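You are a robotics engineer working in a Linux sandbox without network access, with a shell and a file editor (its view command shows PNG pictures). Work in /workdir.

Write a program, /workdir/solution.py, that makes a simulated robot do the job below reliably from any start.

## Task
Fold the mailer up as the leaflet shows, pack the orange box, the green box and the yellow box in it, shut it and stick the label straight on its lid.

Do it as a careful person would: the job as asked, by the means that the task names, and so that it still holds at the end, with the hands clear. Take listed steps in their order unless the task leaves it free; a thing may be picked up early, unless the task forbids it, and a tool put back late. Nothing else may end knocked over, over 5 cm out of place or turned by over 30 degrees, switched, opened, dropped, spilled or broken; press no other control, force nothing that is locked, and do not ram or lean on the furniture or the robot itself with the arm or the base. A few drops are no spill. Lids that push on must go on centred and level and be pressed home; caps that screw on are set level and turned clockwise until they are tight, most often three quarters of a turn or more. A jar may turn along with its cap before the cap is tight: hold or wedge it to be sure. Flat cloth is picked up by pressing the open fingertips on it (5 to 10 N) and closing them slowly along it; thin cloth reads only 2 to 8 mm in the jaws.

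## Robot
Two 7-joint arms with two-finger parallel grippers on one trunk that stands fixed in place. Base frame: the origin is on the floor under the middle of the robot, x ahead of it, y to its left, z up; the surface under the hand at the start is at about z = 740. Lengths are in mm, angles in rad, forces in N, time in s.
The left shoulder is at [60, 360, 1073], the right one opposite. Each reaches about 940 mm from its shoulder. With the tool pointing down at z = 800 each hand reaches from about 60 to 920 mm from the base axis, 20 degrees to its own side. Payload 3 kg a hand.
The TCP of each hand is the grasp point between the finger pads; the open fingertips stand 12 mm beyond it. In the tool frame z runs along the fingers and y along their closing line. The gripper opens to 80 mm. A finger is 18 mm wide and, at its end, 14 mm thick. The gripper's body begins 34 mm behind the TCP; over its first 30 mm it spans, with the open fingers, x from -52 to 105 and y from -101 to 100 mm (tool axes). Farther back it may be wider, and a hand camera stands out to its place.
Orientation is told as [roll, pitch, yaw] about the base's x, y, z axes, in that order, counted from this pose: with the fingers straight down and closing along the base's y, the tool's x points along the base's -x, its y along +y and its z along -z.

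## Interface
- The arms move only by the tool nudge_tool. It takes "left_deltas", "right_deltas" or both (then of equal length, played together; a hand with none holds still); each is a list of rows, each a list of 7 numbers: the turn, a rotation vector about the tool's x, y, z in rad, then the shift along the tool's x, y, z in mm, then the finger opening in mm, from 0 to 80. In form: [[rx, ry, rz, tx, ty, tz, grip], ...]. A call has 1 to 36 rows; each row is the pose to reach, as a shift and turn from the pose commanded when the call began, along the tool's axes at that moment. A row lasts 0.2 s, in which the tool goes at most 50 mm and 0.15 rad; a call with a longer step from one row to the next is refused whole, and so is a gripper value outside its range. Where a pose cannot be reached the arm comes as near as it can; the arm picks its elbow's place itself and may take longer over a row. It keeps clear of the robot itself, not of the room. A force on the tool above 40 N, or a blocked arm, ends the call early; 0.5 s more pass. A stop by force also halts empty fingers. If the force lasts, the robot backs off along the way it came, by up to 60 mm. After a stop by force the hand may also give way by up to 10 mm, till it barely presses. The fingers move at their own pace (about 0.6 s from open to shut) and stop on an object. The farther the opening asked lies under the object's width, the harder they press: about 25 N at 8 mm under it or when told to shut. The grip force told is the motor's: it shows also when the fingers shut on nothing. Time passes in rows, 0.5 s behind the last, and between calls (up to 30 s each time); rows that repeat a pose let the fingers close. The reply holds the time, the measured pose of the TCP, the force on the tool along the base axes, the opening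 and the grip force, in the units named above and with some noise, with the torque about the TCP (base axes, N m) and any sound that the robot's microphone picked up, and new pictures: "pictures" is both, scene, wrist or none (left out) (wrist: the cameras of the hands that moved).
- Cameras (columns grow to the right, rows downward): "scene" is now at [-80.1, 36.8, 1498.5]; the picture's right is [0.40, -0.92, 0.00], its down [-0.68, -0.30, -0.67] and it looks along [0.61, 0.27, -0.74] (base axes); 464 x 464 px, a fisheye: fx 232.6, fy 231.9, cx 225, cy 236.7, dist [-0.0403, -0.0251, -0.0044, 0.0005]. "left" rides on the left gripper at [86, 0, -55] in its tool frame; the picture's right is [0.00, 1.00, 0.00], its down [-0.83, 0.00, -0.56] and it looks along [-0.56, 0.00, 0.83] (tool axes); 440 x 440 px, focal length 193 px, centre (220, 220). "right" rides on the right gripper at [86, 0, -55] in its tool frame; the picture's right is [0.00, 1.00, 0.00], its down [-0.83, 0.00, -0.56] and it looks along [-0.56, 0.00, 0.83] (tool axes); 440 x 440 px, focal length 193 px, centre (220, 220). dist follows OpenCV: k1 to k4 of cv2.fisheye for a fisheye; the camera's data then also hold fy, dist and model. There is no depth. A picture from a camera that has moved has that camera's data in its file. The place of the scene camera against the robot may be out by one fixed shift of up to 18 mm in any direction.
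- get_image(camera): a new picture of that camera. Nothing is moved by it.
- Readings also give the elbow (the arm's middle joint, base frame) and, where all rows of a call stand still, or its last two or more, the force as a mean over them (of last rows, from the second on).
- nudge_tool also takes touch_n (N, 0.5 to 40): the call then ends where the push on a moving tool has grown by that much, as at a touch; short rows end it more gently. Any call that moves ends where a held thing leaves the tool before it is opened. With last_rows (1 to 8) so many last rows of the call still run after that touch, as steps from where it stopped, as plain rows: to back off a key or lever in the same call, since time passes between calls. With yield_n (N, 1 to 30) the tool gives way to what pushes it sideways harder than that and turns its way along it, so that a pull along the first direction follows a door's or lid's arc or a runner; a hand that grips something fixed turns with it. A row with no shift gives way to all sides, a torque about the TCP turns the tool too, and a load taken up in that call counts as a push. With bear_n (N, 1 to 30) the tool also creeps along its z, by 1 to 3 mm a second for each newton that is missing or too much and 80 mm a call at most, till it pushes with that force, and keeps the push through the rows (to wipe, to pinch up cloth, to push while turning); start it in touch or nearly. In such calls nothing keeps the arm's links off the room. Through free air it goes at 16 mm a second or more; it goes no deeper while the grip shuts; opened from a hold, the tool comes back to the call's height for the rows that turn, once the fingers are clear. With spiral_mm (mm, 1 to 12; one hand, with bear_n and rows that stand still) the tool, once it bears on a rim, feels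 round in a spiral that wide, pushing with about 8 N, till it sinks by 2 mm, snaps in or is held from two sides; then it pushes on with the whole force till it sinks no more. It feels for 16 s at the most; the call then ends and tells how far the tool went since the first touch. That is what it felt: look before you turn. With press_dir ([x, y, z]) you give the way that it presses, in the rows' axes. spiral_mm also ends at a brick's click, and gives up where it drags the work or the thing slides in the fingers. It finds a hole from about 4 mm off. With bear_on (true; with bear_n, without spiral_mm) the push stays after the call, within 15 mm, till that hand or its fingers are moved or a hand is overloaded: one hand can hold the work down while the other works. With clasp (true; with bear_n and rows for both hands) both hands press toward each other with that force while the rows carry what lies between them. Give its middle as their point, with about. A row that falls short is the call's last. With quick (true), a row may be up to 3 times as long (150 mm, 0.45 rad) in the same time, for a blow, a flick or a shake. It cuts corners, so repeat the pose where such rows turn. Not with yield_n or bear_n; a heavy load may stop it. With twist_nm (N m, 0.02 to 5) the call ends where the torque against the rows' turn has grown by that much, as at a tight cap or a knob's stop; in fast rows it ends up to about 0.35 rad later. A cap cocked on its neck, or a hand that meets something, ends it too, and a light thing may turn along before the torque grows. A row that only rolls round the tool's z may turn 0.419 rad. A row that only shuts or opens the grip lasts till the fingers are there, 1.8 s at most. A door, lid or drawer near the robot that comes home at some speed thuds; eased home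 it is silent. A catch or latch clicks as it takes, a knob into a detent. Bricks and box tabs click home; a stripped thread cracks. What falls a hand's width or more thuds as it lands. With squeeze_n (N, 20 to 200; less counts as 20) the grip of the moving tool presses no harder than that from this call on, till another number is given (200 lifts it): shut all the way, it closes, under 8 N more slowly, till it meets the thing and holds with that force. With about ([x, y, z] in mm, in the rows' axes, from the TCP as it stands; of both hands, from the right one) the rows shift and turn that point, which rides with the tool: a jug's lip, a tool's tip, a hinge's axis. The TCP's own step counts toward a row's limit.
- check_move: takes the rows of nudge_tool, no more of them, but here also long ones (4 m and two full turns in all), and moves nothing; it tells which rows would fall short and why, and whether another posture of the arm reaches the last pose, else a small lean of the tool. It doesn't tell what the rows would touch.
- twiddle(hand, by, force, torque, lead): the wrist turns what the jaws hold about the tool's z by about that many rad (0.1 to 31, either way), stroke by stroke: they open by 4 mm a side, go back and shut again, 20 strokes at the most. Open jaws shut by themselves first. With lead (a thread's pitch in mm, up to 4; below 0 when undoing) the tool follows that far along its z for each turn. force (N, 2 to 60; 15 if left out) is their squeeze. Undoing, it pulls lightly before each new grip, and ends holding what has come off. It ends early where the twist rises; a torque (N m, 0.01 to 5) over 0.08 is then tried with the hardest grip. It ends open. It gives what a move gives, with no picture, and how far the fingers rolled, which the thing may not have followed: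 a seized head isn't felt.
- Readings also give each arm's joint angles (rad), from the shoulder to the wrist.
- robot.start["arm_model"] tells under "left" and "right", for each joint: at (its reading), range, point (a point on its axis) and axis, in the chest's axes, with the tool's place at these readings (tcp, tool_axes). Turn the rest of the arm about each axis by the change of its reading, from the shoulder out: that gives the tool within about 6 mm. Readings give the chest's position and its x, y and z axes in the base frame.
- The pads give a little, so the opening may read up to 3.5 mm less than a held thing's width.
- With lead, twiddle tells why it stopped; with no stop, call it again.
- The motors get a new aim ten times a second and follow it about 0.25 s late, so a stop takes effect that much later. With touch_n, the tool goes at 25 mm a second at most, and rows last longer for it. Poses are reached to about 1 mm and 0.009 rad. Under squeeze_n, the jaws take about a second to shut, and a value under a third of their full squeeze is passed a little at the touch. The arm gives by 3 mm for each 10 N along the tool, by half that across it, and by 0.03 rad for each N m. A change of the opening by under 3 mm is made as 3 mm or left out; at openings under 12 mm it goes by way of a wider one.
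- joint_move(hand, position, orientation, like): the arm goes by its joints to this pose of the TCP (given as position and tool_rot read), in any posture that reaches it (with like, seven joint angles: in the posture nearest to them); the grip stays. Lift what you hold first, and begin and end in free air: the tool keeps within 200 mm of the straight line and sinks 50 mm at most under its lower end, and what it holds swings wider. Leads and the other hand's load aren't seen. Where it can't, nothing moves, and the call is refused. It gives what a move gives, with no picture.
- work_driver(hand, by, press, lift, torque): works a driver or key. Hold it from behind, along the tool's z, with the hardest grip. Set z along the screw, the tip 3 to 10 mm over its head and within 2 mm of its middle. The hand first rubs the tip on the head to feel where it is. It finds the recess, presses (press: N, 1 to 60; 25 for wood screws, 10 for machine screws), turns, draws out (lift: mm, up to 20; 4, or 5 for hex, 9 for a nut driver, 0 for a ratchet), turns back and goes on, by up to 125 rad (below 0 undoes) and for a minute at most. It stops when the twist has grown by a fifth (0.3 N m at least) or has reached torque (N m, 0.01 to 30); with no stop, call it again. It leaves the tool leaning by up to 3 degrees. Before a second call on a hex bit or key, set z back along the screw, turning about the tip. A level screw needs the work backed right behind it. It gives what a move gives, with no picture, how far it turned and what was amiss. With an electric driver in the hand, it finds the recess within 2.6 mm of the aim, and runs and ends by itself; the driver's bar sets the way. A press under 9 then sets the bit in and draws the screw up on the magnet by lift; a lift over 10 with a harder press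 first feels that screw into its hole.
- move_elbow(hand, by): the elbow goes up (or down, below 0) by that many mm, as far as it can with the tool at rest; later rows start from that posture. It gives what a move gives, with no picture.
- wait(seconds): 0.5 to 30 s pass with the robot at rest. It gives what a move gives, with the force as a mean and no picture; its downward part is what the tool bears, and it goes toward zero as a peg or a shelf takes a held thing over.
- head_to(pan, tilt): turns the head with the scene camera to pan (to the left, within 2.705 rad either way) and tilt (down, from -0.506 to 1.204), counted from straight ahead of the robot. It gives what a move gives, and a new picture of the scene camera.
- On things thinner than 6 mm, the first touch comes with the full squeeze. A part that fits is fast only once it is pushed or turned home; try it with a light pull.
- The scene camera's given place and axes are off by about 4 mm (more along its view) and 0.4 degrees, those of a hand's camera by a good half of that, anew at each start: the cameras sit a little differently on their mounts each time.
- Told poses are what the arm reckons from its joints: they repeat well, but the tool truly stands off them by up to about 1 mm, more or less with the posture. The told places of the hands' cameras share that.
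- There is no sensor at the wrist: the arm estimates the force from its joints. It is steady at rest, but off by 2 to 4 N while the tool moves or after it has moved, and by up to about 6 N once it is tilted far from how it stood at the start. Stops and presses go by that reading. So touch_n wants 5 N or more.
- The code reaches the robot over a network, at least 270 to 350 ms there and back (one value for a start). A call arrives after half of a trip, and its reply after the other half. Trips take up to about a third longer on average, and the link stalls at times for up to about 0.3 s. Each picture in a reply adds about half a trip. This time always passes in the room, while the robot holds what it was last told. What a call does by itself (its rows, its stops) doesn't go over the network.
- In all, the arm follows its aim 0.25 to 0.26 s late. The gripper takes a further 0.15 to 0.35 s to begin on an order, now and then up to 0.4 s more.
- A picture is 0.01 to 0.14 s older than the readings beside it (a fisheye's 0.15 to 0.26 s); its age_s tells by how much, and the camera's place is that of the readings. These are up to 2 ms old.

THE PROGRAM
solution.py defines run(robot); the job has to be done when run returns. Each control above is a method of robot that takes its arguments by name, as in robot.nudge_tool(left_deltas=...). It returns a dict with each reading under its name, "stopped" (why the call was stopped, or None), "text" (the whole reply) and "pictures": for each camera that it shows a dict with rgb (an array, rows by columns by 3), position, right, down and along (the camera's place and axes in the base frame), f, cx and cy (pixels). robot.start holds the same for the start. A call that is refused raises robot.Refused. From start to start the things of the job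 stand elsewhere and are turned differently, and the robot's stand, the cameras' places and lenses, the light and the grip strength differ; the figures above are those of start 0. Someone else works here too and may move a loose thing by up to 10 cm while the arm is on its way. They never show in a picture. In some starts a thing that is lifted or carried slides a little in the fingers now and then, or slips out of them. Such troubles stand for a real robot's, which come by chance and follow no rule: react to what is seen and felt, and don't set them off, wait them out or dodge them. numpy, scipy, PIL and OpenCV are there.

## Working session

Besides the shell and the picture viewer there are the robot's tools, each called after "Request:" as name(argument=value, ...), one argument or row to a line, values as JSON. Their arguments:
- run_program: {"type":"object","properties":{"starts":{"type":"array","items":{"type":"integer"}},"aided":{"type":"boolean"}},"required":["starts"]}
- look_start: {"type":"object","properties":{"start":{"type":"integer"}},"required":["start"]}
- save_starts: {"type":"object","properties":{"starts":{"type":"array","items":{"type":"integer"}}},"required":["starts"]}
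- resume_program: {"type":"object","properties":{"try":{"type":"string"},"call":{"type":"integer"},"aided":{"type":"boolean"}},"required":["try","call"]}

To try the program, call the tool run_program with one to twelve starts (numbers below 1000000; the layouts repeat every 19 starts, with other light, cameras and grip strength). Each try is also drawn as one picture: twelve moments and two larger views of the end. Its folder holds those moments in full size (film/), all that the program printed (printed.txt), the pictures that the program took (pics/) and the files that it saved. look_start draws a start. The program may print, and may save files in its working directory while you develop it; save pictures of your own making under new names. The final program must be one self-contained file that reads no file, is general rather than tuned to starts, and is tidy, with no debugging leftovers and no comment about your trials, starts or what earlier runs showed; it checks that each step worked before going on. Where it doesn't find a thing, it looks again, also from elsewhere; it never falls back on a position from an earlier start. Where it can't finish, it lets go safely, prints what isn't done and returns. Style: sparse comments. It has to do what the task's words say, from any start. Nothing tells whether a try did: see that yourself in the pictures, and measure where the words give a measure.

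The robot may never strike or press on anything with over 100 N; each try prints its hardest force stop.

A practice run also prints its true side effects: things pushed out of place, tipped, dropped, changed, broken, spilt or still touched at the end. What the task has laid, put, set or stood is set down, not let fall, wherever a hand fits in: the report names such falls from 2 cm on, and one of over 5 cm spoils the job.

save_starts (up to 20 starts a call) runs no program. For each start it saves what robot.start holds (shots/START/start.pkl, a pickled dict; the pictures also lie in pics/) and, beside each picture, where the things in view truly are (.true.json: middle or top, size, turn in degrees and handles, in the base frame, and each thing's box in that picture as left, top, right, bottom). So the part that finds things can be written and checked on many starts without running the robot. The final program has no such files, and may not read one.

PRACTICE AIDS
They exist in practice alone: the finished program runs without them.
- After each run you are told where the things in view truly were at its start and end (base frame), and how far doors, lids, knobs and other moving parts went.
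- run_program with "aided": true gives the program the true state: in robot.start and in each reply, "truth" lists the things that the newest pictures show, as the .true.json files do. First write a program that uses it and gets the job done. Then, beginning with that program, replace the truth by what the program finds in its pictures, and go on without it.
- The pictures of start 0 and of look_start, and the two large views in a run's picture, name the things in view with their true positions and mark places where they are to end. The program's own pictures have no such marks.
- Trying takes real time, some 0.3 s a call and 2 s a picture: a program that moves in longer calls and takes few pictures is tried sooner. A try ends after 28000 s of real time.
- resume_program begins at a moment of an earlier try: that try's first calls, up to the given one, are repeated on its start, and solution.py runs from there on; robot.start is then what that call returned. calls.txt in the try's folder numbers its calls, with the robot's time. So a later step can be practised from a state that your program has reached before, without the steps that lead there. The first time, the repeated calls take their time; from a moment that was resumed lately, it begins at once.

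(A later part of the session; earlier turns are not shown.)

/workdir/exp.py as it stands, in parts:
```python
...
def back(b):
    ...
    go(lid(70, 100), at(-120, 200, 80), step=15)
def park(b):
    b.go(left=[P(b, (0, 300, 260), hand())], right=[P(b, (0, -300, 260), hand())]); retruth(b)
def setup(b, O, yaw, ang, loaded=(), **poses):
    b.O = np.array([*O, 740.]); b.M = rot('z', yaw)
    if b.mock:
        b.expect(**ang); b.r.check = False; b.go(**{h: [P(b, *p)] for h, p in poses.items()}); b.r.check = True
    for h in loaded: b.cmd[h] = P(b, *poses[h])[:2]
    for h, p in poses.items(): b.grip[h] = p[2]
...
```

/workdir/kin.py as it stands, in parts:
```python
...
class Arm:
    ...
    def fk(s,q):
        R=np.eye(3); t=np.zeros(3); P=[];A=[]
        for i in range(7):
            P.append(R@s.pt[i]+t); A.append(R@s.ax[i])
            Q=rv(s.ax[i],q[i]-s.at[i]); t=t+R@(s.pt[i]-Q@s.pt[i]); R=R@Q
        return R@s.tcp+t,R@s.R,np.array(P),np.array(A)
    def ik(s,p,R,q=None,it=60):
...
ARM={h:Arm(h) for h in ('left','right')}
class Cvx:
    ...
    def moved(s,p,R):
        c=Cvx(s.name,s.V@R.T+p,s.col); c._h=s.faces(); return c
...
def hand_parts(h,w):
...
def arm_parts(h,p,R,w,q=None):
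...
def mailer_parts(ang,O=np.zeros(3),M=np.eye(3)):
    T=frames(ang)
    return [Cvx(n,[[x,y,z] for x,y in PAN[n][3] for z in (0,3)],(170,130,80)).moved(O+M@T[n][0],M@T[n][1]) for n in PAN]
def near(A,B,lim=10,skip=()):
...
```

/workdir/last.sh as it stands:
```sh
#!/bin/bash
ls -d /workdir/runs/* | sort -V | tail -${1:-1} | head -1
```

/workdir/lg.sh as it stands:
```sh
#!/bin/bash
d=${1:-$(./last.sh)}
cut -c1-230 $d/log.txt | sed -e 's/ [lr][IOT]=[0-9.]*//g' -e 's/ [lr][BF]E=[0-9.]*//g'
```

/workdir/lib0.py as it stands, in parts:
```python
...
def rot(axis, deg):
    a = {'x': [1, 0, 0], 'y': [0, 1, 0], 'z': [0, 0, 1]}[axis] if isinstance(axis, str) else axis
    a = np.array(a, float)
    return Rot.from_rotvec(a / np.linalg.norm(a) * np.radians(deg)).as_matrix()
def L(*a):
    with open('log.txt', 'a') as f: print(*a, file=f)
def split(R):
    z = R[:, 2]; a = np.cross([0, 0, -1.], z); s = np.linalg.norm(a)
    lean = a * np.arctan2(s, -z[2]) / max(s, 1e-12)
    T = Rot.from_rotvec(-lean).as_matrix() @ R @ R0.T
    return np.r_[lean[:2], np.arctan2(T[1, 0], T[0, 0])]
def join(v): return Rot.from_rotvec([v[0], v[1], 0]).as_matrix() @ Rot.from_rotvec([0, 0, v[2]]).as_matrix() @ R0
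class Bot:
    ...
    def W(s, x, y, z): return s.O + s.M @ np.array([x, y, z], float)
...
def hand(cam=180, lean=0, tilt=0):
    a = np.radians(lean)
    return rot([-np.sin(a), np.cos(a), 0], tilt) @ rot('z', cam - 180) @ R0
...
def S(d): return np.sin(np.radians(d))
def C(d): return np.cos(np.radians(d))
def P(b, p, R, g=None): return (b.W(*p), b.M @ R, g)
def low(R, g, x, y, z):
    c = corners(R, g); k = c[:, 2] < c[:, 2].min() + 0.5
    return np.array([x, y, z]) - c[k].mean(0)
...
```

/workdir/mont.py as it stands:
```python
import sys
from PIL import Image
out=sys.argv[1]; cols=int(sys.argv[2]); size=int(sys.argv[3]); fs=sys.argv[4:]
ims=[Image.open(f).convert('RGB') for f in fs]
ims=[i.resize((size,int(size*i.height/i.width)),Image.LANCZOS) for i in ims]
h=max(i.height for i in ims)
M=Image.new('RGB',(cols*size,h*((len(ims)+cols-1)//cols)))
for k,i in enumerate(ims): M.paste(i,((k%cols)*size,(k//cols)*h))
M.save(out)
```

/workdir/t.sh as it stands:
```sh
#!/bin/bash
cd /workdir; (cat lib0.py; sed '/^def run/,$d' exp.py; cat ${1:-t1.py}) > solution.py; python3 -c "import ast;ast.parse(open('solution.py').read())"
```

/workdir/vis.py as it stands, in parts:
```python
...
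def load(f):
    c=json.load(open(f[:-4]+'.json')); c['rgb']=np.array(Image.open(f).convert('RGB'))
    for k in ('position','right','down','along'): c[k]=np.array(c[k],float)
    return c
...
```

```bash
cd /workdir && cat > /tmp/ikl.py <<'E'
import sys; sys.path.insert(0,'/workdir')
from kin import *
from lib0 import hand,S,C,split,join
lab=[(661,444,-1),(591,443,-6),(618,248,29),(548,419,-7),(610,390,-25),(552,417,-19),(588,479,11),(662,282,4),(501,381,7),(508,277,5),(531,312,5)]
put=[(353,-60),(353,70),(420,0),(500,-60),(500,70)]
def G(a,t,be,cam):
    R=hand(a+cam,a+180,t); c=np.array([C(t)*C(a),C(t)*S(a),S(t)]); return rot(c,be)@R
def reach(p,R):
    A=ARM['left']; q=A.at; p0,Ra,_,_=A.fk(q); v0=split(Ra); v1=split(R)
    for k in range(1,9): q,e,m=A.ik(p0+(p-p0)*k/8,join(v0+(v1-v0)*k/8),q,it=20 if k<8 else 40)
    return -9 if e>1 else int(m.min()*100)
for t in (45,):
  for cam in (90,-90):
    for be in (-45,-25,0,25,45):
        R=G(0,t,be,cam); low=min(c.moved(np.array([0,0,75.]),R).V[:,2].min() for c in hand_parts('left',20))
        print(t,cam,be,'z',R[:,2],'low',round(low),[reach(np.array([x-55*C(a),y-55*S(a),820]),G(a,t,be,cam)) for x,y,a in lab],[reach(np.array([x-60,y,830.]),R) for x,y in put])
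E
python3 /tmp/ikl.py
```

```text
45 90 -45 z [ 0.5  -0.71 -0.5 ] low 14 [5, -9, -9, -9, 22, 1, -9, 6, -9, 1, -9] [-9, -9, -9, -9, 10]
45 90 -25 z [ 0.64 -0.42 -0.64] low 23 [0, -9, 22, -9, -9, -9, 27, -9, 12, 12, 20] [45, -9, -9, -9, -9]
45 90 0 z [ 0.71 -0.   -0.71] low 31 [-9, -9, 70, -9, 19, 20, 21, 35, -9, 24, 14] [59, 25, 52, 80, 52]
45 90 25 z [ 0.64  0.42 -0.64] low 23 [46, 23, 85, 22, 7, -9, 55, 77, 26, 34, 37] [83, 43, 70, 100, 64]
45 90 45 z [ 0.5   0.71 -0.5 ] low 14 [75, 51, 107, 38, 35, 36, 58, 87, 35, 48, 49] [105, 66, 95, 97, 86]
45 -90 -45 z [ 0.5  -0.71 -0.5 ] low 14 [85, 70, 2, 56, 88, 69, 60, 74, 29, 28, 34] [-9, -9, -9, -9, 19]
45 -90 -25 z [ 0.64 -0.42 -0.64] low 23 [76, 57, -9, 43, 69, 51, 54, 39, 24, 15, 30] [-9, -9, -9, -9, -9]
45 -90 0 z [ 0.71 -0.   -0.71] low 31 [-9, -9, 32, -9, 62, 44, -9, -9, -9, -9, -9] [-9, 18, -9, 22, -9]
45 -90 25 z [ 0.64  0.42 -0.64] low 23 [-9, -9, -9, -9, -9, -9, -9, 50, -9, -9, -9] [-9, -9, -9, -9, -9]
45 -90 45 z [ 0.5   0.71 -0.5 ] low 14 [39, -9, -9, -9, -9, -9, -9, -9, -9, -9, -9] [-9, -9, -9, -9, -9]
```

```bash
cd /workdir && python3 - <<'E'
s=open('exp.py').read()
e=s.index('def park(b):')
new='''def pincher(a, t=45, be=40):
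    c = np.array([C(t) * C(a), C(t) * S(a), S(t)]); return rot(c, be) @ hand(a + 90, a + 180, t)
def nip(corner, a, g, t=45):
    R = pincher(a, t); return (np.array(corner, float) - R @ [-9, 0, 12], R, g)
def lab(b):
    for t in b.last.get('truth') or []:
        if t['name'] == 'label': L('      label', t['centre'], t['size'], t['yaw'], t['tilt'], t['foot_top_z'])
def peel(b, x, y, a):
    u = np.array([C(a), S(a), 0]); up = np.array([0, 0, 1.]); U = np.array([x, y, 815.5]) - 41 * u; f = S(45) * u - C(45) * up
    def go(*p, **kw): b.go(left=list(p), pictures='both', **kw); lab(b)
    go(nip(U - 60 * f + 60 * up, a, 40), nip(U - 40 * f, a, 40))
    go(nip(U, a, 40), step=8)
    go(*[nip(U, a, g) for g in (30, 20, 10, 0, 0, 0, 0)])
    for s in (40, 80, 130): go(nip(U + 0.3 * s * u + 0.8 * s * up, a, 0), step=5)
'''
open('exp.py','w').write(s[:e]+new+s[e:])
E
cat > t1.py <<'E'
def run(robot):
    b = Bot(robot)
    setup(b, (505, 71.3), 7, dict(F=89, B=89, rW=90, lW=90, lid=90, tuck=90, lO=90, lT=80, lI=100, rO=90, rT=80, rI=100, lFE=90, lBE=90, rFE=90, rBE=90), left=((0, 300, 260), hand(), 80), right=((0, -300, 260), hand(), 0))
    b.go(right=[P(b, (0, -200, 110), hand(-90, -90, 50), 80)])
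    peel(b, 661, 444, -1)
    b.go(left=[nip(b.W(-42, 0, 190), 7, 0)], right=[(None, None)], step=20, pictures='both'); lab(b)
E
./t.sh && python3 mock.py 0 2>&1 | head -8
```

```text
(no output)
```

Request:
resume_program(
  try="054_start0",
  call=192,
  aided=true,
)

```text
start 0: the program ran to its end; ended at 632 s after 8 calls; force stops 0; side effects: sk label is still touched; picture: runs/056_start0/film.png
truly, at the start (base frame, mm): mailer middle [523.0, 65.0, 741.0], turned -95.0 degrees; orange box middle [584.0, -273.0, 756.0], turned -84.0 degrees; mailer inside top [527.0, 64.0, 743.0], turned -95.0 degrees; green box middle [668.0, -269.0, 756.0], turned -91.0 degrees; yellow box middle [752.0, -264.0, 756.0], turned -85.0 degrees; label middle [661.0, 444.0, 815.0], turned -91.0 degrees; mailer left back ear middle [629.0, 179.0, 741.0], turned to 0.0 degrees (shut 90.0, open 0.0); mailer left outer wall middle [534.0, 199.0, 741.0], turned to 0.0 degrees (shut 90.0, open 0.0); mailer left wall top middle [537.0, 239.0, 741.0], turned to 0.0 degrees (shut 90.0, open 0.0); mailer left inner wall middle [540.0, 278.0, 741.0], turned to 0.0 degrees (shut 90.0, open 0.0); mailer left lid wing middle [726.0, 163.0, 741.0], turned to 0.0 degrees (shut 90.0, open 0.0); mailer right inner wall middle [506.0, -149.0, 741.0], turned to 0.0 degrees (shut 90.0, open 0.0); mailer back wall middle [621.0, 57.0, 741.0], turned to -0.0 degrees (shut 90.0, open 0.0); service kit board middle [669.0, -268.0, 744.0], turned -87.0 degrees; mailer left front ear middle [437.0, 195.0, 741.0], turned to -0.0 degrees (shut 90.0, open 0.0); mailer right wall top middle [509.0, -110.0, 741.0], turned to 0.0 degrees (shut 90.0, open 0.0)
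truly, at the end (base frame, mm): mailer middle [505.0, 71.0, 741.0], turned -83.0 degrees; label middle [489.0, 69.0, 897.0], turned -83.0 degrees; mailer right wall top middle [516.0, -23.0, 815.0], turned to 82.5 degrees (shut 90.0, open 0.0); mailer right outer wall middle [517.0, -26.0, 778.0], turned to 89.7 degrees (shut 90.0, open 0.0); mailer right inner wall middle [516.0, -19.0, 779.0], turned to 96.9 degrees (shut 90.0, open 0.0); mailer lid middle [505.0, 71.0, 813.0], turned to 90.5 degrees (shut 90.0, open 0.0); mailer tuck flap middle [446.0, 64.0, 778.0], turned to 89.2 degrees (shut 90.0, open 0.0); mailer front wall middle [443.0, 64.0, 778.0], turned to 89.3 degrees (shut 90.0, open 0.0); mailer left wall top middle [493.0, 166.0, 815.0], turned to 76.9 degrees (shut 90.0, open 0.0); mailer left lid wing middle [495.0, 158.0, 786.0], turned to 89.9 degrees (shut 90.0, open 0.0); mailer left inner wall middle [494.0, 162.0, 780.0], turned to 102.4 degrees (shut 90.0, open 0.0); mailer back wall middle [565.0, 79.0, 778.0], turned to 91.0 degrees (shut 90.0, open 0.0); mailer left outer wall middle [493.0, 169.0, 778.0], turned to 89.8 degrees (shut 90.0, open 0.0); service kit board middle [669.0, -269.0, 744.0], turned -87.0 degrees
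truly, parts that move: mailer left back ear turns from 90 (shut) to 0 (open) degrees: 0 at the start, 0 to 0 on the way, 0 at the end; mailer left outer wall turns from 90 (shut) to 0 (open) degrees: 0 at the start, 0 to 89.8 on the way, 89.8 at the end; mailer left wall top turns from 90 (shut) to 0 (open) degrees: 0 at the start, 0 to 76.9 on the way, 76.9 at the end; mailer left inner wall turns from 90 (shut) to 0 (open) degrees: 0 at the start, 0 to 102.4 on the way, 102.4 at the end; mailer left lid wing turns from 90 (shut) to 0 (open) degrees: 0 at the start, 0 to 89.9 on the way, 89.9 at the end; mailer right inner wall turns from 90 (shut) to 0 (open) degrees: 0 at the start, 0 to 96.9 on the way, 96.9 at the end; mailer back wall turns from 90 (shut) to 0 (open) degrees: -0 at the start, -0 to 91 on the way, 91 at the end; mailer left front ear turns from 90 (shut) to 0 (open) degrees: -0 at the start, -0 to -0 on the way, -0 at the end
```

```bash
cd /workdir && d=$(./last.sh); ./lg.sh | grep -v M=; python3 mont.py v/m.png 4 400 $(ls $d/pics/*left.png | tail -7)  $(ls $d/pics/*right.png | tail -1)
```

```text
t=608 l(34,293,260) e(0.2,0.2,-0.2) F(2,-2,1) w80 r(0,-199,110) e(0.4,0.8,0.5) F(4,0,-1) w79  
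t=612 l(121,362,114) e(0.0,0.3,-0.1) F(-3,-1,2) w40 r(-0,-199,111) e(-0.2,1.0,0.6) F(3,0,-0) w79  
     B=91.0 F=89.3 lid=90.5 rW=89.8
      label [661.0, 444.0, 815.0] [76.0, 114.0, 0.0] -91.0 0 [814.0, 816.0]
t=614 l(149,358,86) e(-0.2,0.8,0.0) F(-3,1,2) w40 r(-0,-199,111) e(-0.2,1.1,0.6) F(4,1,0) w79  
     B=91.0 F=89.3 lid=90.5 rW=89.8
      label [661.0, 444.0, 815.0] [76.0, 114.0, 0.0] -91.0 0 [814.0, 816.0]
t=618 l(149,358,92) e(0.2,0.3,5.5) F(-7,1,14) w5 r(-1,-199,111) e(-0.6,1.0,0.8) F(4,1,-0) w79  
     B=91.0 F=89.3 lid=90.5 rW=89.8
      label [663.0, 444.0, 823.0] [76.0, 114.0, 0.0] -91.0 0 [815.0, 831.0]
t=620 l(161,357,118) e(-0.2,1.0,0.3) F(-2,0,0) w0 r(-0,-199,111) e(-0.2,1.0,0.6) F(4,1,-0) w79  
     B=91.0 F=89.3 lid=90.5 rW=89.8
      label [671.0, 445.0, 837.0] [76.0, 114.0, 0.0] -91.0 21 [815.0, 859.0]
t=623 l(173,355,150) e(-0.2,0.6,0.1) F(-1,0,1) w0 r(-0,-199,111) e(-0.2,1.1,0.6) F(4,1,-0) w79  
     B=91.0 F=89.3 lid=90.5 rW=89.8
      label [675.0, 445.0, 853.0] [76.0, 114.0, 0.0] -91.0 43 [815.0, 891.0]
t=626 l(188,353,191) e(-0.0,0.7,0.5) F(0,-1,-0) w0 r(-0,-199,111) e(-0.2,1.1,0.6) F(4,1,-0) w79  
     B=91.0 F=89.3 lid=90.5 rW=89.8
      label [682.0, 444.0, 887.0] [76.0, 114.0, 0.0] -91.0 55 [841.0, 932.0]
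t=632 l(-51,-1,201) e(1.3,-0.1,0.1) F(-1,2,1) w0 r(-0,-199,111) e(-0.2,1.3,0.6) F(4,1,-1) w79  
      label [488.0, 69.0, 896.0] [76.0, 114.0, 0.0] -83.0 56 [850.0, 942.0]
```

View /workdir/v/m.png

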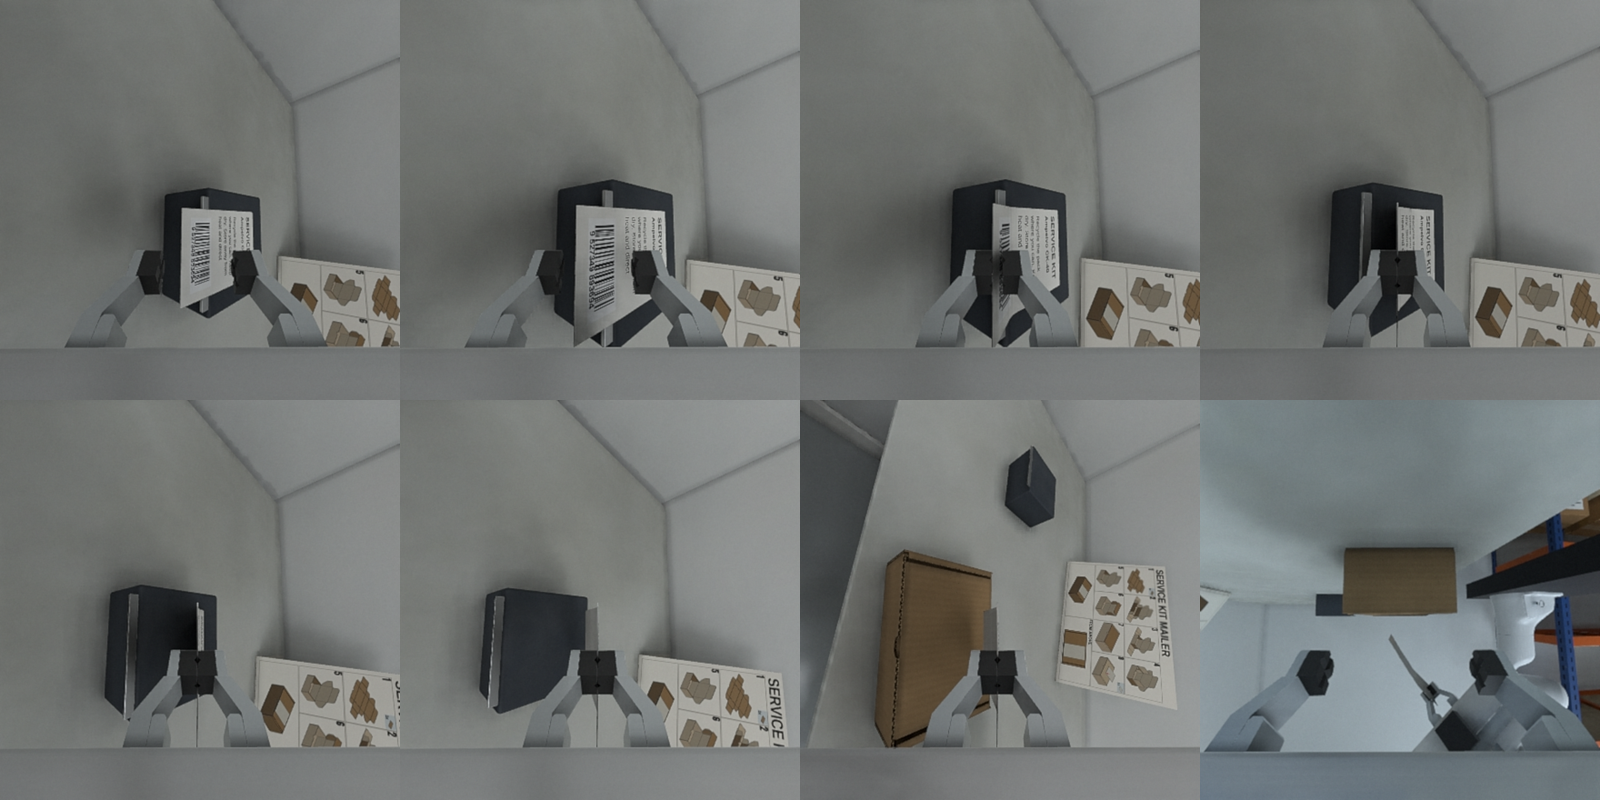

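```bash
cd /workdir && tail -2 runs/056_start0/calls.txt; python3 - <<'E'
s=open('exp.py').read()
e=s.index('def park(b):')
new='''def stick(b, a):
    def go(*p, **kw): b.go(left=list(p), right=[(None, None)] * len(p), pictures='both', **kw); lab(b)
    def at(x, z, g=0, t=45, lift=0):
        c = np.array([C(t), 0, S(t)]) * lift; return nip(b.W(*(np.array([x, 0, z]) + c)), a, g, t)
    go(at(0, 170), step=10); go(at(0, 154), step=3)
    def arc(th): return at(58.7 - 98 * C(th), 75 + 98 * S(th), 0, np.interp(th, [10, 53], [52, 45]))
    go(*[arc(t) for t in range(51, 29, -3)]); go(*[arc(t) for t in range(27, 14, -3)]); go(at(-36.5, 92, 0, 52), step=2)
    b.go(right=[P(b, (20, -230, 200), hand(-90, -90, 30), 0)])
    R = hand(110, -70, 60)
    b.go(right=[P(b, low(R, 0, 35, -100, 130), R, 0), P(b, low(R, 0, 35, -10, 95), R, 0)], step=20); b.go(right=[P(b, low(R, 0, 35, -10, 74), R, 0)], step=2, pictures='both'); lab(b)
    go(*[at(-36.5, 92, g, 52, g / 2) for g in (4, 8, 12, 12, 12)])
    go(at(-45, 92, 12, 52, 6), at(-75, 86, 12, 52, 6), step=2)
    go(at(-110, 110, 12, 52, 6), at(-110, 200, 12, 52, 6), step=15)
    b.go(right=[P(b, low(R, 0, 35, -10, 95), R, 0), P(b, low(R, 0, 35, -150, 150), R, 0)], step=20, pictures='both'); lab(b)
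'''
open('exp.py','w').write(s[:e]+new+s[e:])
E
cat > t1.py <<'E'
def run(robot):
    b = Bot(robot)
    R = rot('z', -7) @ pincher(7)
    setup(b, (505, 71.3), 7, dict(F=89, B=89, rW=90, lW=90, lid=90, tuck=90, lO=90, lT=80, lI=100, rO=90, rT=80, rI=100, lFE=90, lBE=90, rFE=90, rBE=90), left=((-51, 0, 201), R, 0), right=((0, -200, 110), hand(-90, -90, 50), 80))
    stick(b, 7); park(b); b.go(left=[P(b, (0, 0, 200), hand(), 80)], pictures='both'); lab(b)
E
./t.sh && python3 mock.py 0 2>&1 | head -20
```

```text
199 626.1 s nudge_tool
200 631.8 s nudge_tool
8  lblock/rbody:3.0 lbody/rbody:9.8 ll7/rbody:24.9
9  rblock/lid:-12.4 rblock/B:-10.6 rblock/rW:-7.2 rblock/rT:-6.0 rblock/rI:-5.6 lblock/rbody:-5.4 rblock/rO:-1.1
10  rblock/lid:-12.4 rblock/B:-10.6 lblock/rbody:-9.2 rblock/rW:-7.2 rblock/rT:-6.0 rblock/rI:-5.6 rblock/rO:-1.1
11  rblock/lid:-12.4 rblock/B:-10.6 lblock/rbody:-8.3 rblock/rW:-7.2 rblock/rT:-6.0 rblock/rI:-5.6 rblock/rO:-1.1
12  rblock/lid:-12.4 rblock/B:-10.6 rblock/rW:-7.2 rblock/rT:-6.0 rblock/rI:-5.6 rblock/rO:-1.1 rblock/rBE:-0.3
13  rblock/lid:-1.9 rblock/B:-0.1 rblock/rW:1.7 rblock/rT:3.0 rblock/rI:3.3
```

```bash
cd /workdir && cat > /tmp/s.py <<'E'
import sys; sys.path.insert(0,'/workdir')
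from kin import *
import importlib.util
sp=importlib.util.spec_from_file_location('sol','solution.py'); m=importlib.util.module_from_spec(sp); sp.loader.exec_module(m)
from lib0 import *
ang=dict(F=89, B=89, rW=90, lW=90, lid=90, tuck=90, lO=90, lT=80, lI=100, rO=90, rT=80, rI=100, lFE=90, lBE=90, rFE=90, rBE=90)
def reach(h,p,R):
    A=ARM[h]; q=A.at; p0,Ra,_,_=A.fk(q); v0=split(Ra); v1=split(R)
    for k in range(1,9): q,e,mm=A.ik(p0+(p-p0)*k/8,join(v0+(v1-v0)*k/8),q,it=20 if k<8 else 40)
    return q,(-9 if e>1 else int(mm.min()*100))
for O in (np.array([500,70,740.]),np.array([353,-40,740.])):
  p,R,g=m.nip(O+[-36.5,0,92],0,12,52); q,_=reach('left',p,R); Lh=arm_parts('left',p,R,12,q); Mp=mailer_parts(ang,O)
  for lean in (-60,-40,-20,0):
    for tilt in (35,45):
      for cam in (lean+180,lean,lean+270):
        R=hand(cam,lean,tilt); p=O+low(R,0,35,-10,75); q,mg=reach('right',p,R); Rh=arm_parts('right',p,R,0,q)
        a=near(Lh,Rh,40); b=near([c for c in Rh if not c.name.startswith('fing')],Mp,10)
        if mg>0 and (not b or b[0][0]>4): print(O[0],lean,tilt,cam,mg,a[:1],b[:1])
E
python3 /tmp/s.py 2>&1 | sed 's/np.float64//g'
```

```text
500.0 -60 35 120 103 [((2.4), 'block', 'body')] []
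500.0 -60 35 -60 105 [((2.4), 'block', 'body')] []
500.0 -60 45 120 105 [((4.5), 'block', 'body')] [((7.4), 'block', 'lid')]
500.0 -60 45 -60 102 [((4.5), 'block', 'body')] [((9.5), 'cam', 'B')]
500.0 -40 35 140 102 [((20.5), 'body', 'cam')] []
500.0 -40 35 -40 97 [((23.8), 'block', 'body')] []
500.0 -40 35 230 100 [((8.6), 'body', 'body')] []
500.0 -40 45 140 95 [((23.0), 'body', 'cam')] []
500.0 -40 45 -40 91 [((31.9), 'block', 'body')] []
500.0 -40 45 230 94 [((11.7), 'body', 'body')] [((7.0), 'body', 'B')]
500.0 -20 35 160 93 [((3.8), 'body', 'cam')] []
500.0 -20 35 -20 87 [((29.2), 'body', 'block')] []
500.0 -20 35 250 92 [((-6.5), 'body', 'body')] []
500.0 -20 45 160 83 [((14.9), 'body', 'cam')] []
500.0 -20 45 -20 77 [((38.7), 'body', 'block')] []
500.0 -20 45 250 82 [((1.8), 'body', 'body')] []
500.0 0 35 180 83 [((-6.2), 'body', 'cam')] []
500.0 0 35 270 83 [((-15.8), 'body', 'body')] []
500.0 0 45 180 68 [((9.8), 'body', 'cam')] []
500.0 0 45 270 68 [((-3.4), 'body', 'body')] []
353.0 -60 35 120 54 [((2.4), 'block', 'body')] []
353.0 -60 35 -60 54 [((2.4), 'block', 'body')] []
353.0 -60 45 120 57 [((4.5), 'block', 'body')] [((7.4), 'block', 'lid')]
353.0 -60 45 -60 57 [((4.5), 'block', 'body')] [((9.5), 'cam', 'B')]
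353.0 -40 35 140 63 [((20.5), 'body', 'cam')] []
353.0 -40 35 -40 63 [((23.8), 'block', 'body')] []
353.0 -40 35 230 62 [((8.6), 'body', 'body')] []
353.0 -40 45 140 69 [((23.0), 'body', 'cam')] []
353.0 -40 45 -40 69 [((31.9), 'block', 'body')] []
353.0 -40 45 230 69 [((11.7), 'body', 'body')] [((7.0), 'body', 'B')]
353.0 -20 35 160 74 [((3.8), 'body', 'cam')] []
353.0 -20 35 -20 73 [((29.2), 'body', 'block')] []
353.0 -20 35 250 72 [((-6.5), 'body', 'body')] []
353.0 -20 45 160 83 [((14.9), 'body', 'cam')] []
353.0 -20 45 -20 83 [((38.7), 'body', 'block')] []
353.0 -20 45 250 82 [((1.8), 'body', 'body')] []
353.0 0 35 180 83 [((-6.2), 'body', 'cam')] []
353.0 0 35 270 82 [((-15.8), 'body', 'body')] []
353.0 0 45 180 96 [((9.8), 'body', 'cam')] []
353.0 0 45 270 95 [((-3.4), 'body', 'body')] []
```

```bash
cd /workdir && python3 - <<'E'
s=open('exp.py').read()
s=s.replace("R = hand(110, -70, 60)\n    b.go(right=[P(b, low(R, 0, 35, -100, 130), R, 0), P(b, low(R, 0, 35, -10, 95), R, 0)], step=20)","R = hand(-40, -40, 40)\n    b.go(right=[P(b, low(R, 0, 100, -100, 150), R, 0), P(b, low(R, 0, 35, -10, 95), R, 0)], step=20)")
s=s.replace("P(b, low(R, 0, 35, -150, 150), R, 0)], step=20, pictures='both'); lab(b)","P(b, low(R, 0, 100, -100, 150), R, 0)], step=20, pictures='both'); lab(b)")
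s=s.replace("b.go(right=[P(b, (20, -230, 200), hand(-90, -90, 30), 0)])\n","b.go(right=[P(b, (60, -230, 200), hand(-60, -60, 40), 0)])\n")
open('exp.py','w').write(s)
E
./t.sh && python3 mock.py 0 2>&1 | head -20
```

```text
10  lblock/rbody:23.3
11  lblock/rbody:24.6
```

Request:
resume_program(
  try="056_start0",
  call=200,
  aided=true,
)

```text
start 0: the program ran to its end; ended at 680 s after 15 calls; force stops 0; side effects: none; picture: runs/057_start0/film.png
truly, at the start (base frame, mm): mailer middle [523.0, 65.0, 741.0], turned -95.0 degrees; orange box middle [584.0, -273.0, 756.0], turned -84.0 degrees; mailer inside top [527.0, 64.0, 743.0], turned -95.0 degrees; green box middle [668.0, -269.0, 756.0], turned -91.0 degrees; yellow box middle [752.0, -264.0, 756.0], turned -85.0 degrees; label middle [661.0, 444.0, 815.0], turned -91.0 degrees; mailer left back ear middle [629.0, 179.0, 741.0], turned to 0.0 degrees (shut 90.0, open 0.0); mailer left outer wall middle [534.0, 199.0, 741.0], turned to 0.0 degrees (shut 90.0, open 0.0); mailer left wall top middle [537.0, 239.0, 741.0], turned to 0.0 degrees (shut 90.0, open 0.0); mailer left inner wall middle [540.0, 278.0, 741.0], turned to 0.0 degrees (shut 90.0, open 0.0); mailer left lid wing middle [726.0, 163.0, 741.0], turned to 0.0 degrees (shut 90.0, open 0.0); mailer right inner wall middle [506.0, -149.0, 741.0], turned to 0.0 degrees (shut 90.0, open 0.0); mailer back wall middle [621.0, 57.0, 741.0], turned to -0.0 degrees (shut 90.0, open 0.0); service kit board middle [669.0, -268.0, 744.0], turned -87.0 degrees; mailer left front ear middle [437.0, 195.0, 741.0], turned to -0.0 degrees (shut 90.0, open 0.0); mailer right wall top middle [509.0, -110.0, 741.0], turned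 to 0.0 degrees (shut 90.0, open 0.0)
truly, at the end (base frame, mm): label middle [505.0, 72.0, 815.0], turned -83.0 degrees; mailer lid middle [506.0, 72.0, 813.0], turned to 90.2 degrees (shut 90.0, open 0.0); mailer left wall top middle [493.0, 166.0, 815.0], turned to 76.8 degrees (shut 90.0, open 0.0); mailer right wall top middle [517.0, -23.0, 815.0], turned to 82.3 degrees (shut 90.0, open 0.0); mailer tuck flap middle [447.0, 64.0, 779.0], turned to 89.4 degrees (shut 90.0, open 0.0); mailer back wall middle [566.0, 79.0, 778.0], turned to 90.9 degrees (shut 90.0, open 0.0); mailer front wall middle [444.0, 63.0, 778.0], turned to 89.4 degrees (shut 90.0, open 0.0); mailer left lid wing middle [495.0, 158.0, 786.0], turned to 89.9 degrees (shut 90.0, open 0.0); mailer right lid wing middle [517.0, -15.0, 786.0], turned to 89.7 degrees (shut 90.0, open 0.0); mailer left inner wall middle [493.0, 162.0, 780.0], turned to 102.5 degrees (shut 90.0, open 0.0); mailer right inner wall middle [517.0, -19.0, 779.0], turned to 97.1 degrees (shut 90.0, open 0.0); mailer left outer wall middle [492.0, 169.0, 778.0], turned to 89.8 degrees (shut 90.0, open 0.0); mailer right outer wall middle [518.0, -26.0, 778.0], turned to 89.7 degrees (shut 90.0, open 0.0); mailer left front ear middle [459.0, 161.0, 777.0], turned to 89.6 degrees (shut 90.0, open 0.0); mailer right front ear middle [484.0, -27.0, 777.0], turned to 89.6 degrees (shut 90.0, open 0.0); service kit board middle [669.0, -269.0, 744.0], turned -87.0 degrees
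truly, parts that move: mailer left back ear turns from 90 (shut) to 0 (open) degrees: 0 at the start, 0 to 0 on the way, 0 at the end; mailer left outer wall turns from 90 (shut) to 0 (open) degrees: 0 at the start, 0 to 89.8 on the way, 89.8 at the end; mailer left wall top turns from 90 (shut) to 0 (open) degrees: 0 at the start, 0 to 76.9 on the way, 76.8 at the end; mailer left inner wall turns from 90 (shut) to 0 (open) degrees: 0 at the start, 0 to 102.5 on the way, 102.5 at the end; mailer left lid wing turns from 90 (shut) to 0 (open) degrees: 0 at the start, 0 to 89.9 on the way, 89.9 at the end; mailer right inner wall turns from 90 (shut) to 0 (open) degrees: 0 at the start, 0 to 97.1 on the way, 97.1 at the end; mailer back wall turns from 90 (shut) to 0 (open) degrees: -0 at the start, -0 to 91 on the way, 90.9 at the end; mailer left front ear turns from 90 (shut) to 0 (open) degrees: -0 at the start, -0 to 89.6 on the way, 89.6 at the end
```

```bash
cd /workdir && d=$(./last.sh); ./lg.sh | grep -v 'B=9' | cut -c1-170; python3 mont.py v/m.png 4 400 $(ls $d/pics/*right.png | tail -10)  $(ls $d/pics/*left.png | tail -4 | head -1) $(ls $d/pics/*left.png | tail -1)
```

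```text
t=634 l(-11,0,180) e(-0.1,0.8,-0.4) F(-0,0,2) w0 r(-0,-199,111) e(-0.1,-0.2,0.1) F(4,0,-1) w79  
      label [529.0, 75.0, 876.0] [76.0, 114.0, 0.0] -84.0 55 [831.0, 922.0]
t=637 l(-10,-1,164) e(0.3,-0.2,-0.6) F(-0,-0,2) w0 r(-0,-199,111) e(-0.0,-0.2,0.0) F(4,0,-1) w79  
      label [530.0, 74.0, 860.0] [76.0, 114.0, 0.0] -84.0 54 [815.0, 905.0]
t=640 l(-37,-1,133) e(0.2,-0.1,-0.8) F(-1,1,4) w0 r(-0,-199,111) e(0.1,-0.2,0.0) F(4,0,-1) w79  
      label [516.0, 73.0, 845.0] [76.0, 114.0, 0.0] -83.0 30 [816.0, 874.0]
t=643 l(-47,-0,110) e(0.2,0.4,-0.2) F(-2,1,2) w0 r(-0,-199,111) e(-0.0,-0.2,0.0) F(4,0,-1) w79  
     F=89.3 M=([505.0, 71.0, 741.0], -83.0, 0) lW=89.9 lid=90.5 tuck=89.2
      label [509.0, 72.0, 833.0] [76.0, 114.0, 0.0] -84.0 16 [815.0, 851.0]
t=645 l(-48,-1,101) e(-0.0,0.1,0.1) F(-2,2,2) w0 r(-0,-199,111) e(-0.0,-0.2,0.0) F(4,0,-1) w79  
     F=89.3 M=([505.0, 71.0, 741.0], -83.0, 0) lW=89.9 lid=90.5 tuck=89.2
      label [509.0, 72.0, 829.0] [76.0, 114.0, 0.0] -83.0 5 [815.0, 842.0]
t=648 l(-48,-1,101) e(0.1,0.3,0.1) F(-2,2,2) w0 r(59,-231,199) e(-0.7,-0.8,-0.6) F(1,1,-0) w0  
t=652 l(-48,-1,101) e(0.2,0.2,-0.0) F(-2,2,2) w0 r(36,-11,110) e(0.2,-0.6,0.1) F(2,0,-0) w0  
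t=655 l(-48,-1,101) e(0.2,0.2,0.1) F(-1,2,2) w0 r(36,-11,91) e(0.0,-0.1,2.3) F(-1,0,3) w0  
      label [510.0, 72.0, 829.0] [76.0, 114.0, 0.0] -83.0 5 [815.0, 842.0]
t=657 l(-45,-1,106) e(-0.3,0.2,-0.0) F(-3,2,1) w12 r(36,-10,91) e(0.4,0.1,2.5) F(1,0,5) w0  
      label [511.0, 72.0, 828.0] [76.0, 114.0, 0.0] -83.0 1 [815.0, 842.0]
t=663 l(-83,-1,99) e(-0.3,-0.2,-0.5) F(-1,1,1) w12 r(36,-10,91) e(0.4,0.1,2.5) F(1,0,4) w0  
      label [505.0, 72.0, 815.0] [76.0, 114.0, 0.0] -83.0 1 [814.0, 817.0]
t=666 l(-117,-1,213) e(0.7,0.1,-0.4) F(-3,1,-1) w12 r(36,-10,91) e(0.5,0.0,2.5) F(1,0,4) w0  
      label [505.0, 72.0, 815.0] [76.0, 114.0, 0.0] -83.0 1 [814.0, 817.0]
t=669 l(-117,-1,213) e(0.6,0.0,-0.5) F(-3,1,-0) w12 r(101,-102,165) e(0.1,-1.1,0.1) F(2,2,0) w0  
      label [505.0, 72.0, 815.0] [76.0, 114.0, 0.0] -83.0 1 [814.0, 817.0]
t=675 l(1,299,260) e(1.0,-0.6,-0.2) F(3,0,-1) w12 r(0,-300,260) e(0.1,-0.2,-0.4) F(-1,0,1) w0  
no mailer in truth ['label', 'mailer right wall top', 'mailer left wall top', 'service kit board', 'mailer right outer wall', 'mailer left outer wall', 'mailer right lid 
t=679 l(0,1,200) e(0.4,1.3,-0.3) F(1,1,0) w80 r(0,-300,259) e(0.3,-0.4,-0.7) F(-1,1,-0) w0  
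      label [505.0, 72.0, 815.0] [76.0, 114.0, 0.0] -83.0 1 [814.0, 817.0]
```

View /workdir/v/m.png

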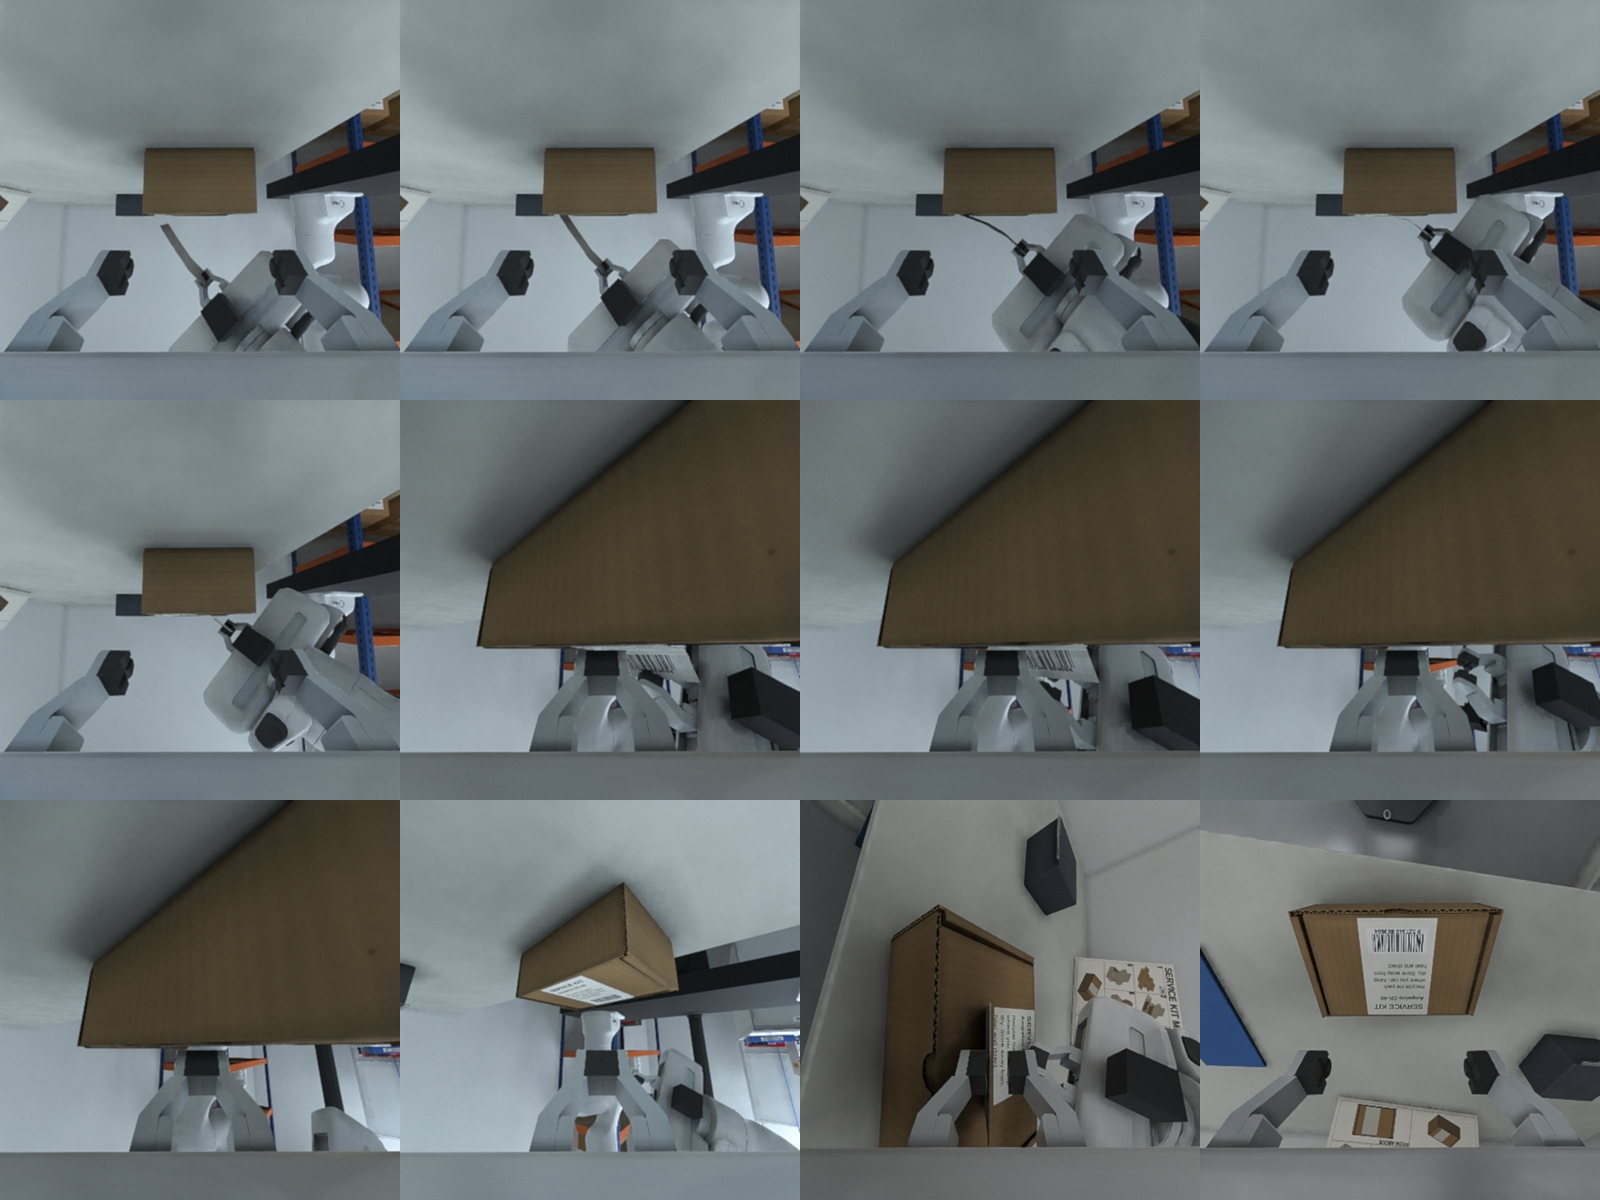

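```bash
cd /workdir
cp exp.py exp_b.py; python3 mont.py v/m.png 7 240 $(for i in $(seq 0 18); do echo shots/$i/pics/000_left.png; done) $(for i in 0 1 2 3 4 5 6 7 8 9 10 11 12 13 14 15; do echo shots/$i/pics/000_right.png; done); python3 mont.py v/m2.png 5 330 $(for i in $(seq 0 14); do echo shots/$i/pics/000_scene.png; done); cat vis.py; python3 - <<'E'
import pickle
for s in range(19):
    d=pickle.load(open(f'/workdir/shots/{s}/start.pkl','rb'))
    if s==0: print(list(d.keys())); print({k:(v if k!='rgb' else v.shape) for k,v in d['pictures']['scene'].items()}); print({k:(v if k!='rgb' else v.shape) for k,v in d['pictures']['left'].items()})
    print(s,d['left_position'],d['right_position'],d['head pan, tilt'],[round(d['pictures'][c]['f'],1) for c in ('scene','left','right')],d['chest position'])
E
```

```text
import numpy as np, cv2, json, glob, pickle
from PIL import Image
def load(f):
    c=json.load(open(f[:-4]+'.json')); c['rgb']=np.array(Image.open(f).convert('RGB'))
    for k in ('position','right','down','along'): c[k]=np.array(c[k],float)
    return c
def project(c,P):
    d=np.asarray(P,float)-c['position']
    x,y,z=d@c['right'],d@c['down'],d@c['along']
    if c.get('model')=='fisheye':
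        r=np.hypot(x,y); th=np.arctan2(r,z); k=c['dist']
        td=th*(1+k[0]*th**2+k[1]*th**4+k[2]*th**6+k[3]*th**8)/np.maximum(r,1e-9)
        return np.stack([c['cx']+c['f']*x*td,c['cy']+c['fy']*y*td],-1)
    z=np.where(z>1,z,np.nan)
    return np.stack([c['cx']+c['f']*x/z,c['cy']+c['f']*y/z],-1)
def ortho(c,o,ex,ey,xr,yr,s):
    xs=np.arange(xr[0],xr[1],1/s); ys=np.arange(yr[0],yr[1],1/s)
    P=np.array(o,float)+xs[None,:,None]*np.array(ex)+ys[:,None,None]*np.array(ey)
    uv=np.nan_to_num(project(c,P),nan=-10).astype(np.float32)-0.5
    return cv2.remap(c['rgb'],uv[...,0],uv[...,1],cv2.INTER_CUBIC)
def grid(im,xr,yr,s,st=20):
    im=im.copy(); ov=im.copy()
    for x in range(int(np.ceil(xr[0]/st)*st),xr[1],st):
        u=int(round((x-xr[0])*s)); cv2.line(ov,(u,0),(u,im.shape[0]),(0,255,255),1); cv2.putText(im,str(x),(u+2,12),0,0.4,(255,0,0),1)
    for y in range(int(np.ceil(yr[0]/st)*st),yr[1],st):
        v=int(round((y-yr[0])*s)); cv2.line(ov,(0,v),(im.shape[1],v),(0,255,255),1); cv2.putText(im,str(y),(0,v-2),0,0.4,(255,0,0),1)
    return cv2.addWeighted(im,0.8,ov,0.2,0)
['stopped', 'text', 'clock', 'left_position', 'left_tool_rot', 'left_ft_force', 'left_wrist_torque', 'left_width', 'left_grip_force', 'left_joint angles', 'left_elbow', 'right_position', 'right_tool_rot', 'right_ft_force', 'right_wrist_torque', 'right_width', 'right_grip_force', 'right_joint angles', 'right_elbow', 'chest position', 'chest axes', 'head pan, tilt', 'pictures', 'arm_model']
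{'position': array([ -80.1,   36.8, 1498.5]), 'right': array([ 0.4014, -0.9159,  0.    ]), 'down': array([-0.6807, -0.2983, -0.6691]), 'along': array([ 0.6128,  0.2686, -0.7432]), 'f': 232.6, 'cx': 225.0, 'cy': 236.7, 'fy': 231.9, 'dist': array([-0.0403, -0.0251, -0.0044,  0.0005]), 'model': 'fisheye', 'age_s': 0.219, 'rgb': (464, 464, 3)}
{'position': array([ 510.1,  192.1, 1105. ]), 'right': array([5.e-04, 1.e+00, 7.e-04]), 'down': array([ 8.277e-01, -7.000e-04,  5.612e-01]), 'along': array([ 5.612e-01,  4.000e-04, -8.277e-01]), 'f': 193.2, 'cx': 220.0, 'cy': 220.0, 'age_s': 0.053, 'rgb': (440, 440, 3)}
0 [595.1, 192.2, 1051.2] [524.8, -276.2, 1055.9] [0.414, 0.838] [232.6, 193.2, 193.2] [0.1, -0.0, 1072.8]
1 [557.5, 181.5, 1001.0] [482.0, -275.0, 997.9] [0.361, 0.593] [232.6, 193.2, 193.2] [0.1, 0.0, 1072.8]
2 [407.5, 48.7, 1075.4] [460.8, -308.1, 1033.2] [-0.44, 0.656] [232.6, 193.2, 193.2] [-0.0, 0.1, 1073.0]
3 [542.4, 139.4, 1075.1] [525.5, -315.5, 990.2] [-0.093, 0.899] [232.6, 193.2, 193.2] [0.1, -0.0, 1072.9]
4 [504.0, 209.1, 1040.8] [606.1, -251.4, 1001.4] [0.433, 0.661] [232.6, 193.2, 193.2] [-0.1, -0.1, 1073.0]
5 [592.2, 150.6, 1036.6] [468.9, -208.6, 1013.5] [0.094, 0.946] [232.6, 193.2, 193.2] [-0.2, -0.1, 1073.0]
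6 [546.7, 226.4, 1070.5] [572.6, -243.9, 1014.3] [0.504, 0.681] [232.6, 193.2, 193.2] [0.0, -0.0, 1073.1]
7 [631.9, 136.7, 1077.9] [431.2, -289.0, 1027.7] [0.028, 0.768] [232.6, 193.2, 193.2] [0.2, -0.0, 1073.0]
8 [409.6, 34.9, 1060.1] [445.8, -332.0, 1011.5] [-0.005, 0.805] [232.6, 193.2, 193.2] [-0.0, 0.0, 1073.0]
9 [482.9, 47.7, 1022.2] [567.2, -393.9, 988.5] [-0.058, 0.696] [232.6, 193.2, 193.2] [-0.1, -0.1, 1073.0]
10 [521.3, 245.7, 1077.8] [639.7, -242.4, 980.3] [0.302, 0.995] [232.6, 193.2, 193.2] [-0.1, -0.1, 1073.0]
11 [616.4, 106.1, 1050.6] [511.3, -364.6, 1029.2] [-0.065, 0.698] [232.6, 193.2, 193.2] [0.1, 0.1, 1072.9]
12 [481.5, -59.3, 996.1] [363.4, -403.0, 1022.8] [-0.183, 0.836] [232.6, 193.2, 193.2] [0.2, 0.1, 1073.0]
13 [593.5, 241.7, 1033.7] [587.0, -269.8, 1009.1] [0.279, 0.693] [232.6, 193.2, 193.2] [0.1, -0.0, 1073.0]
14 [407.8, 48.6, 1063.6] [450.3, -353.1, 1084.2] [-0.103, 0.752] [232.6, 193.2, 193.2] [-0.1, -0.1, 1073.0]
15 [564.9, 127.9, 995.2] [518.3, -412.4, 1035.2] [0.063, 0.902] [232.6, 193.2, 193.2] [0.1, 0.0, 1073.1]
16 [523.4, 188.3, 979.7] [598.5, -256.7, 989.4] [0.482, 0.915] [232.6, 193.2, 193.2] [-0.1, 0.1, 1073.1]
17 [627.2, 267.3, 994.4] [480.4, -289.8, 1023.7] [0.185, 1.0] [232.6, 193.2, 193.2] [-0.1, -0.1, 1073.1]
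18 [556.8, 38.7, 1085.3] [480.6, -334.7, 993.5] [-0.286, 0.929] [232.6, 193.2, 193.2] [0.1, -0.1, 1072.8]
```

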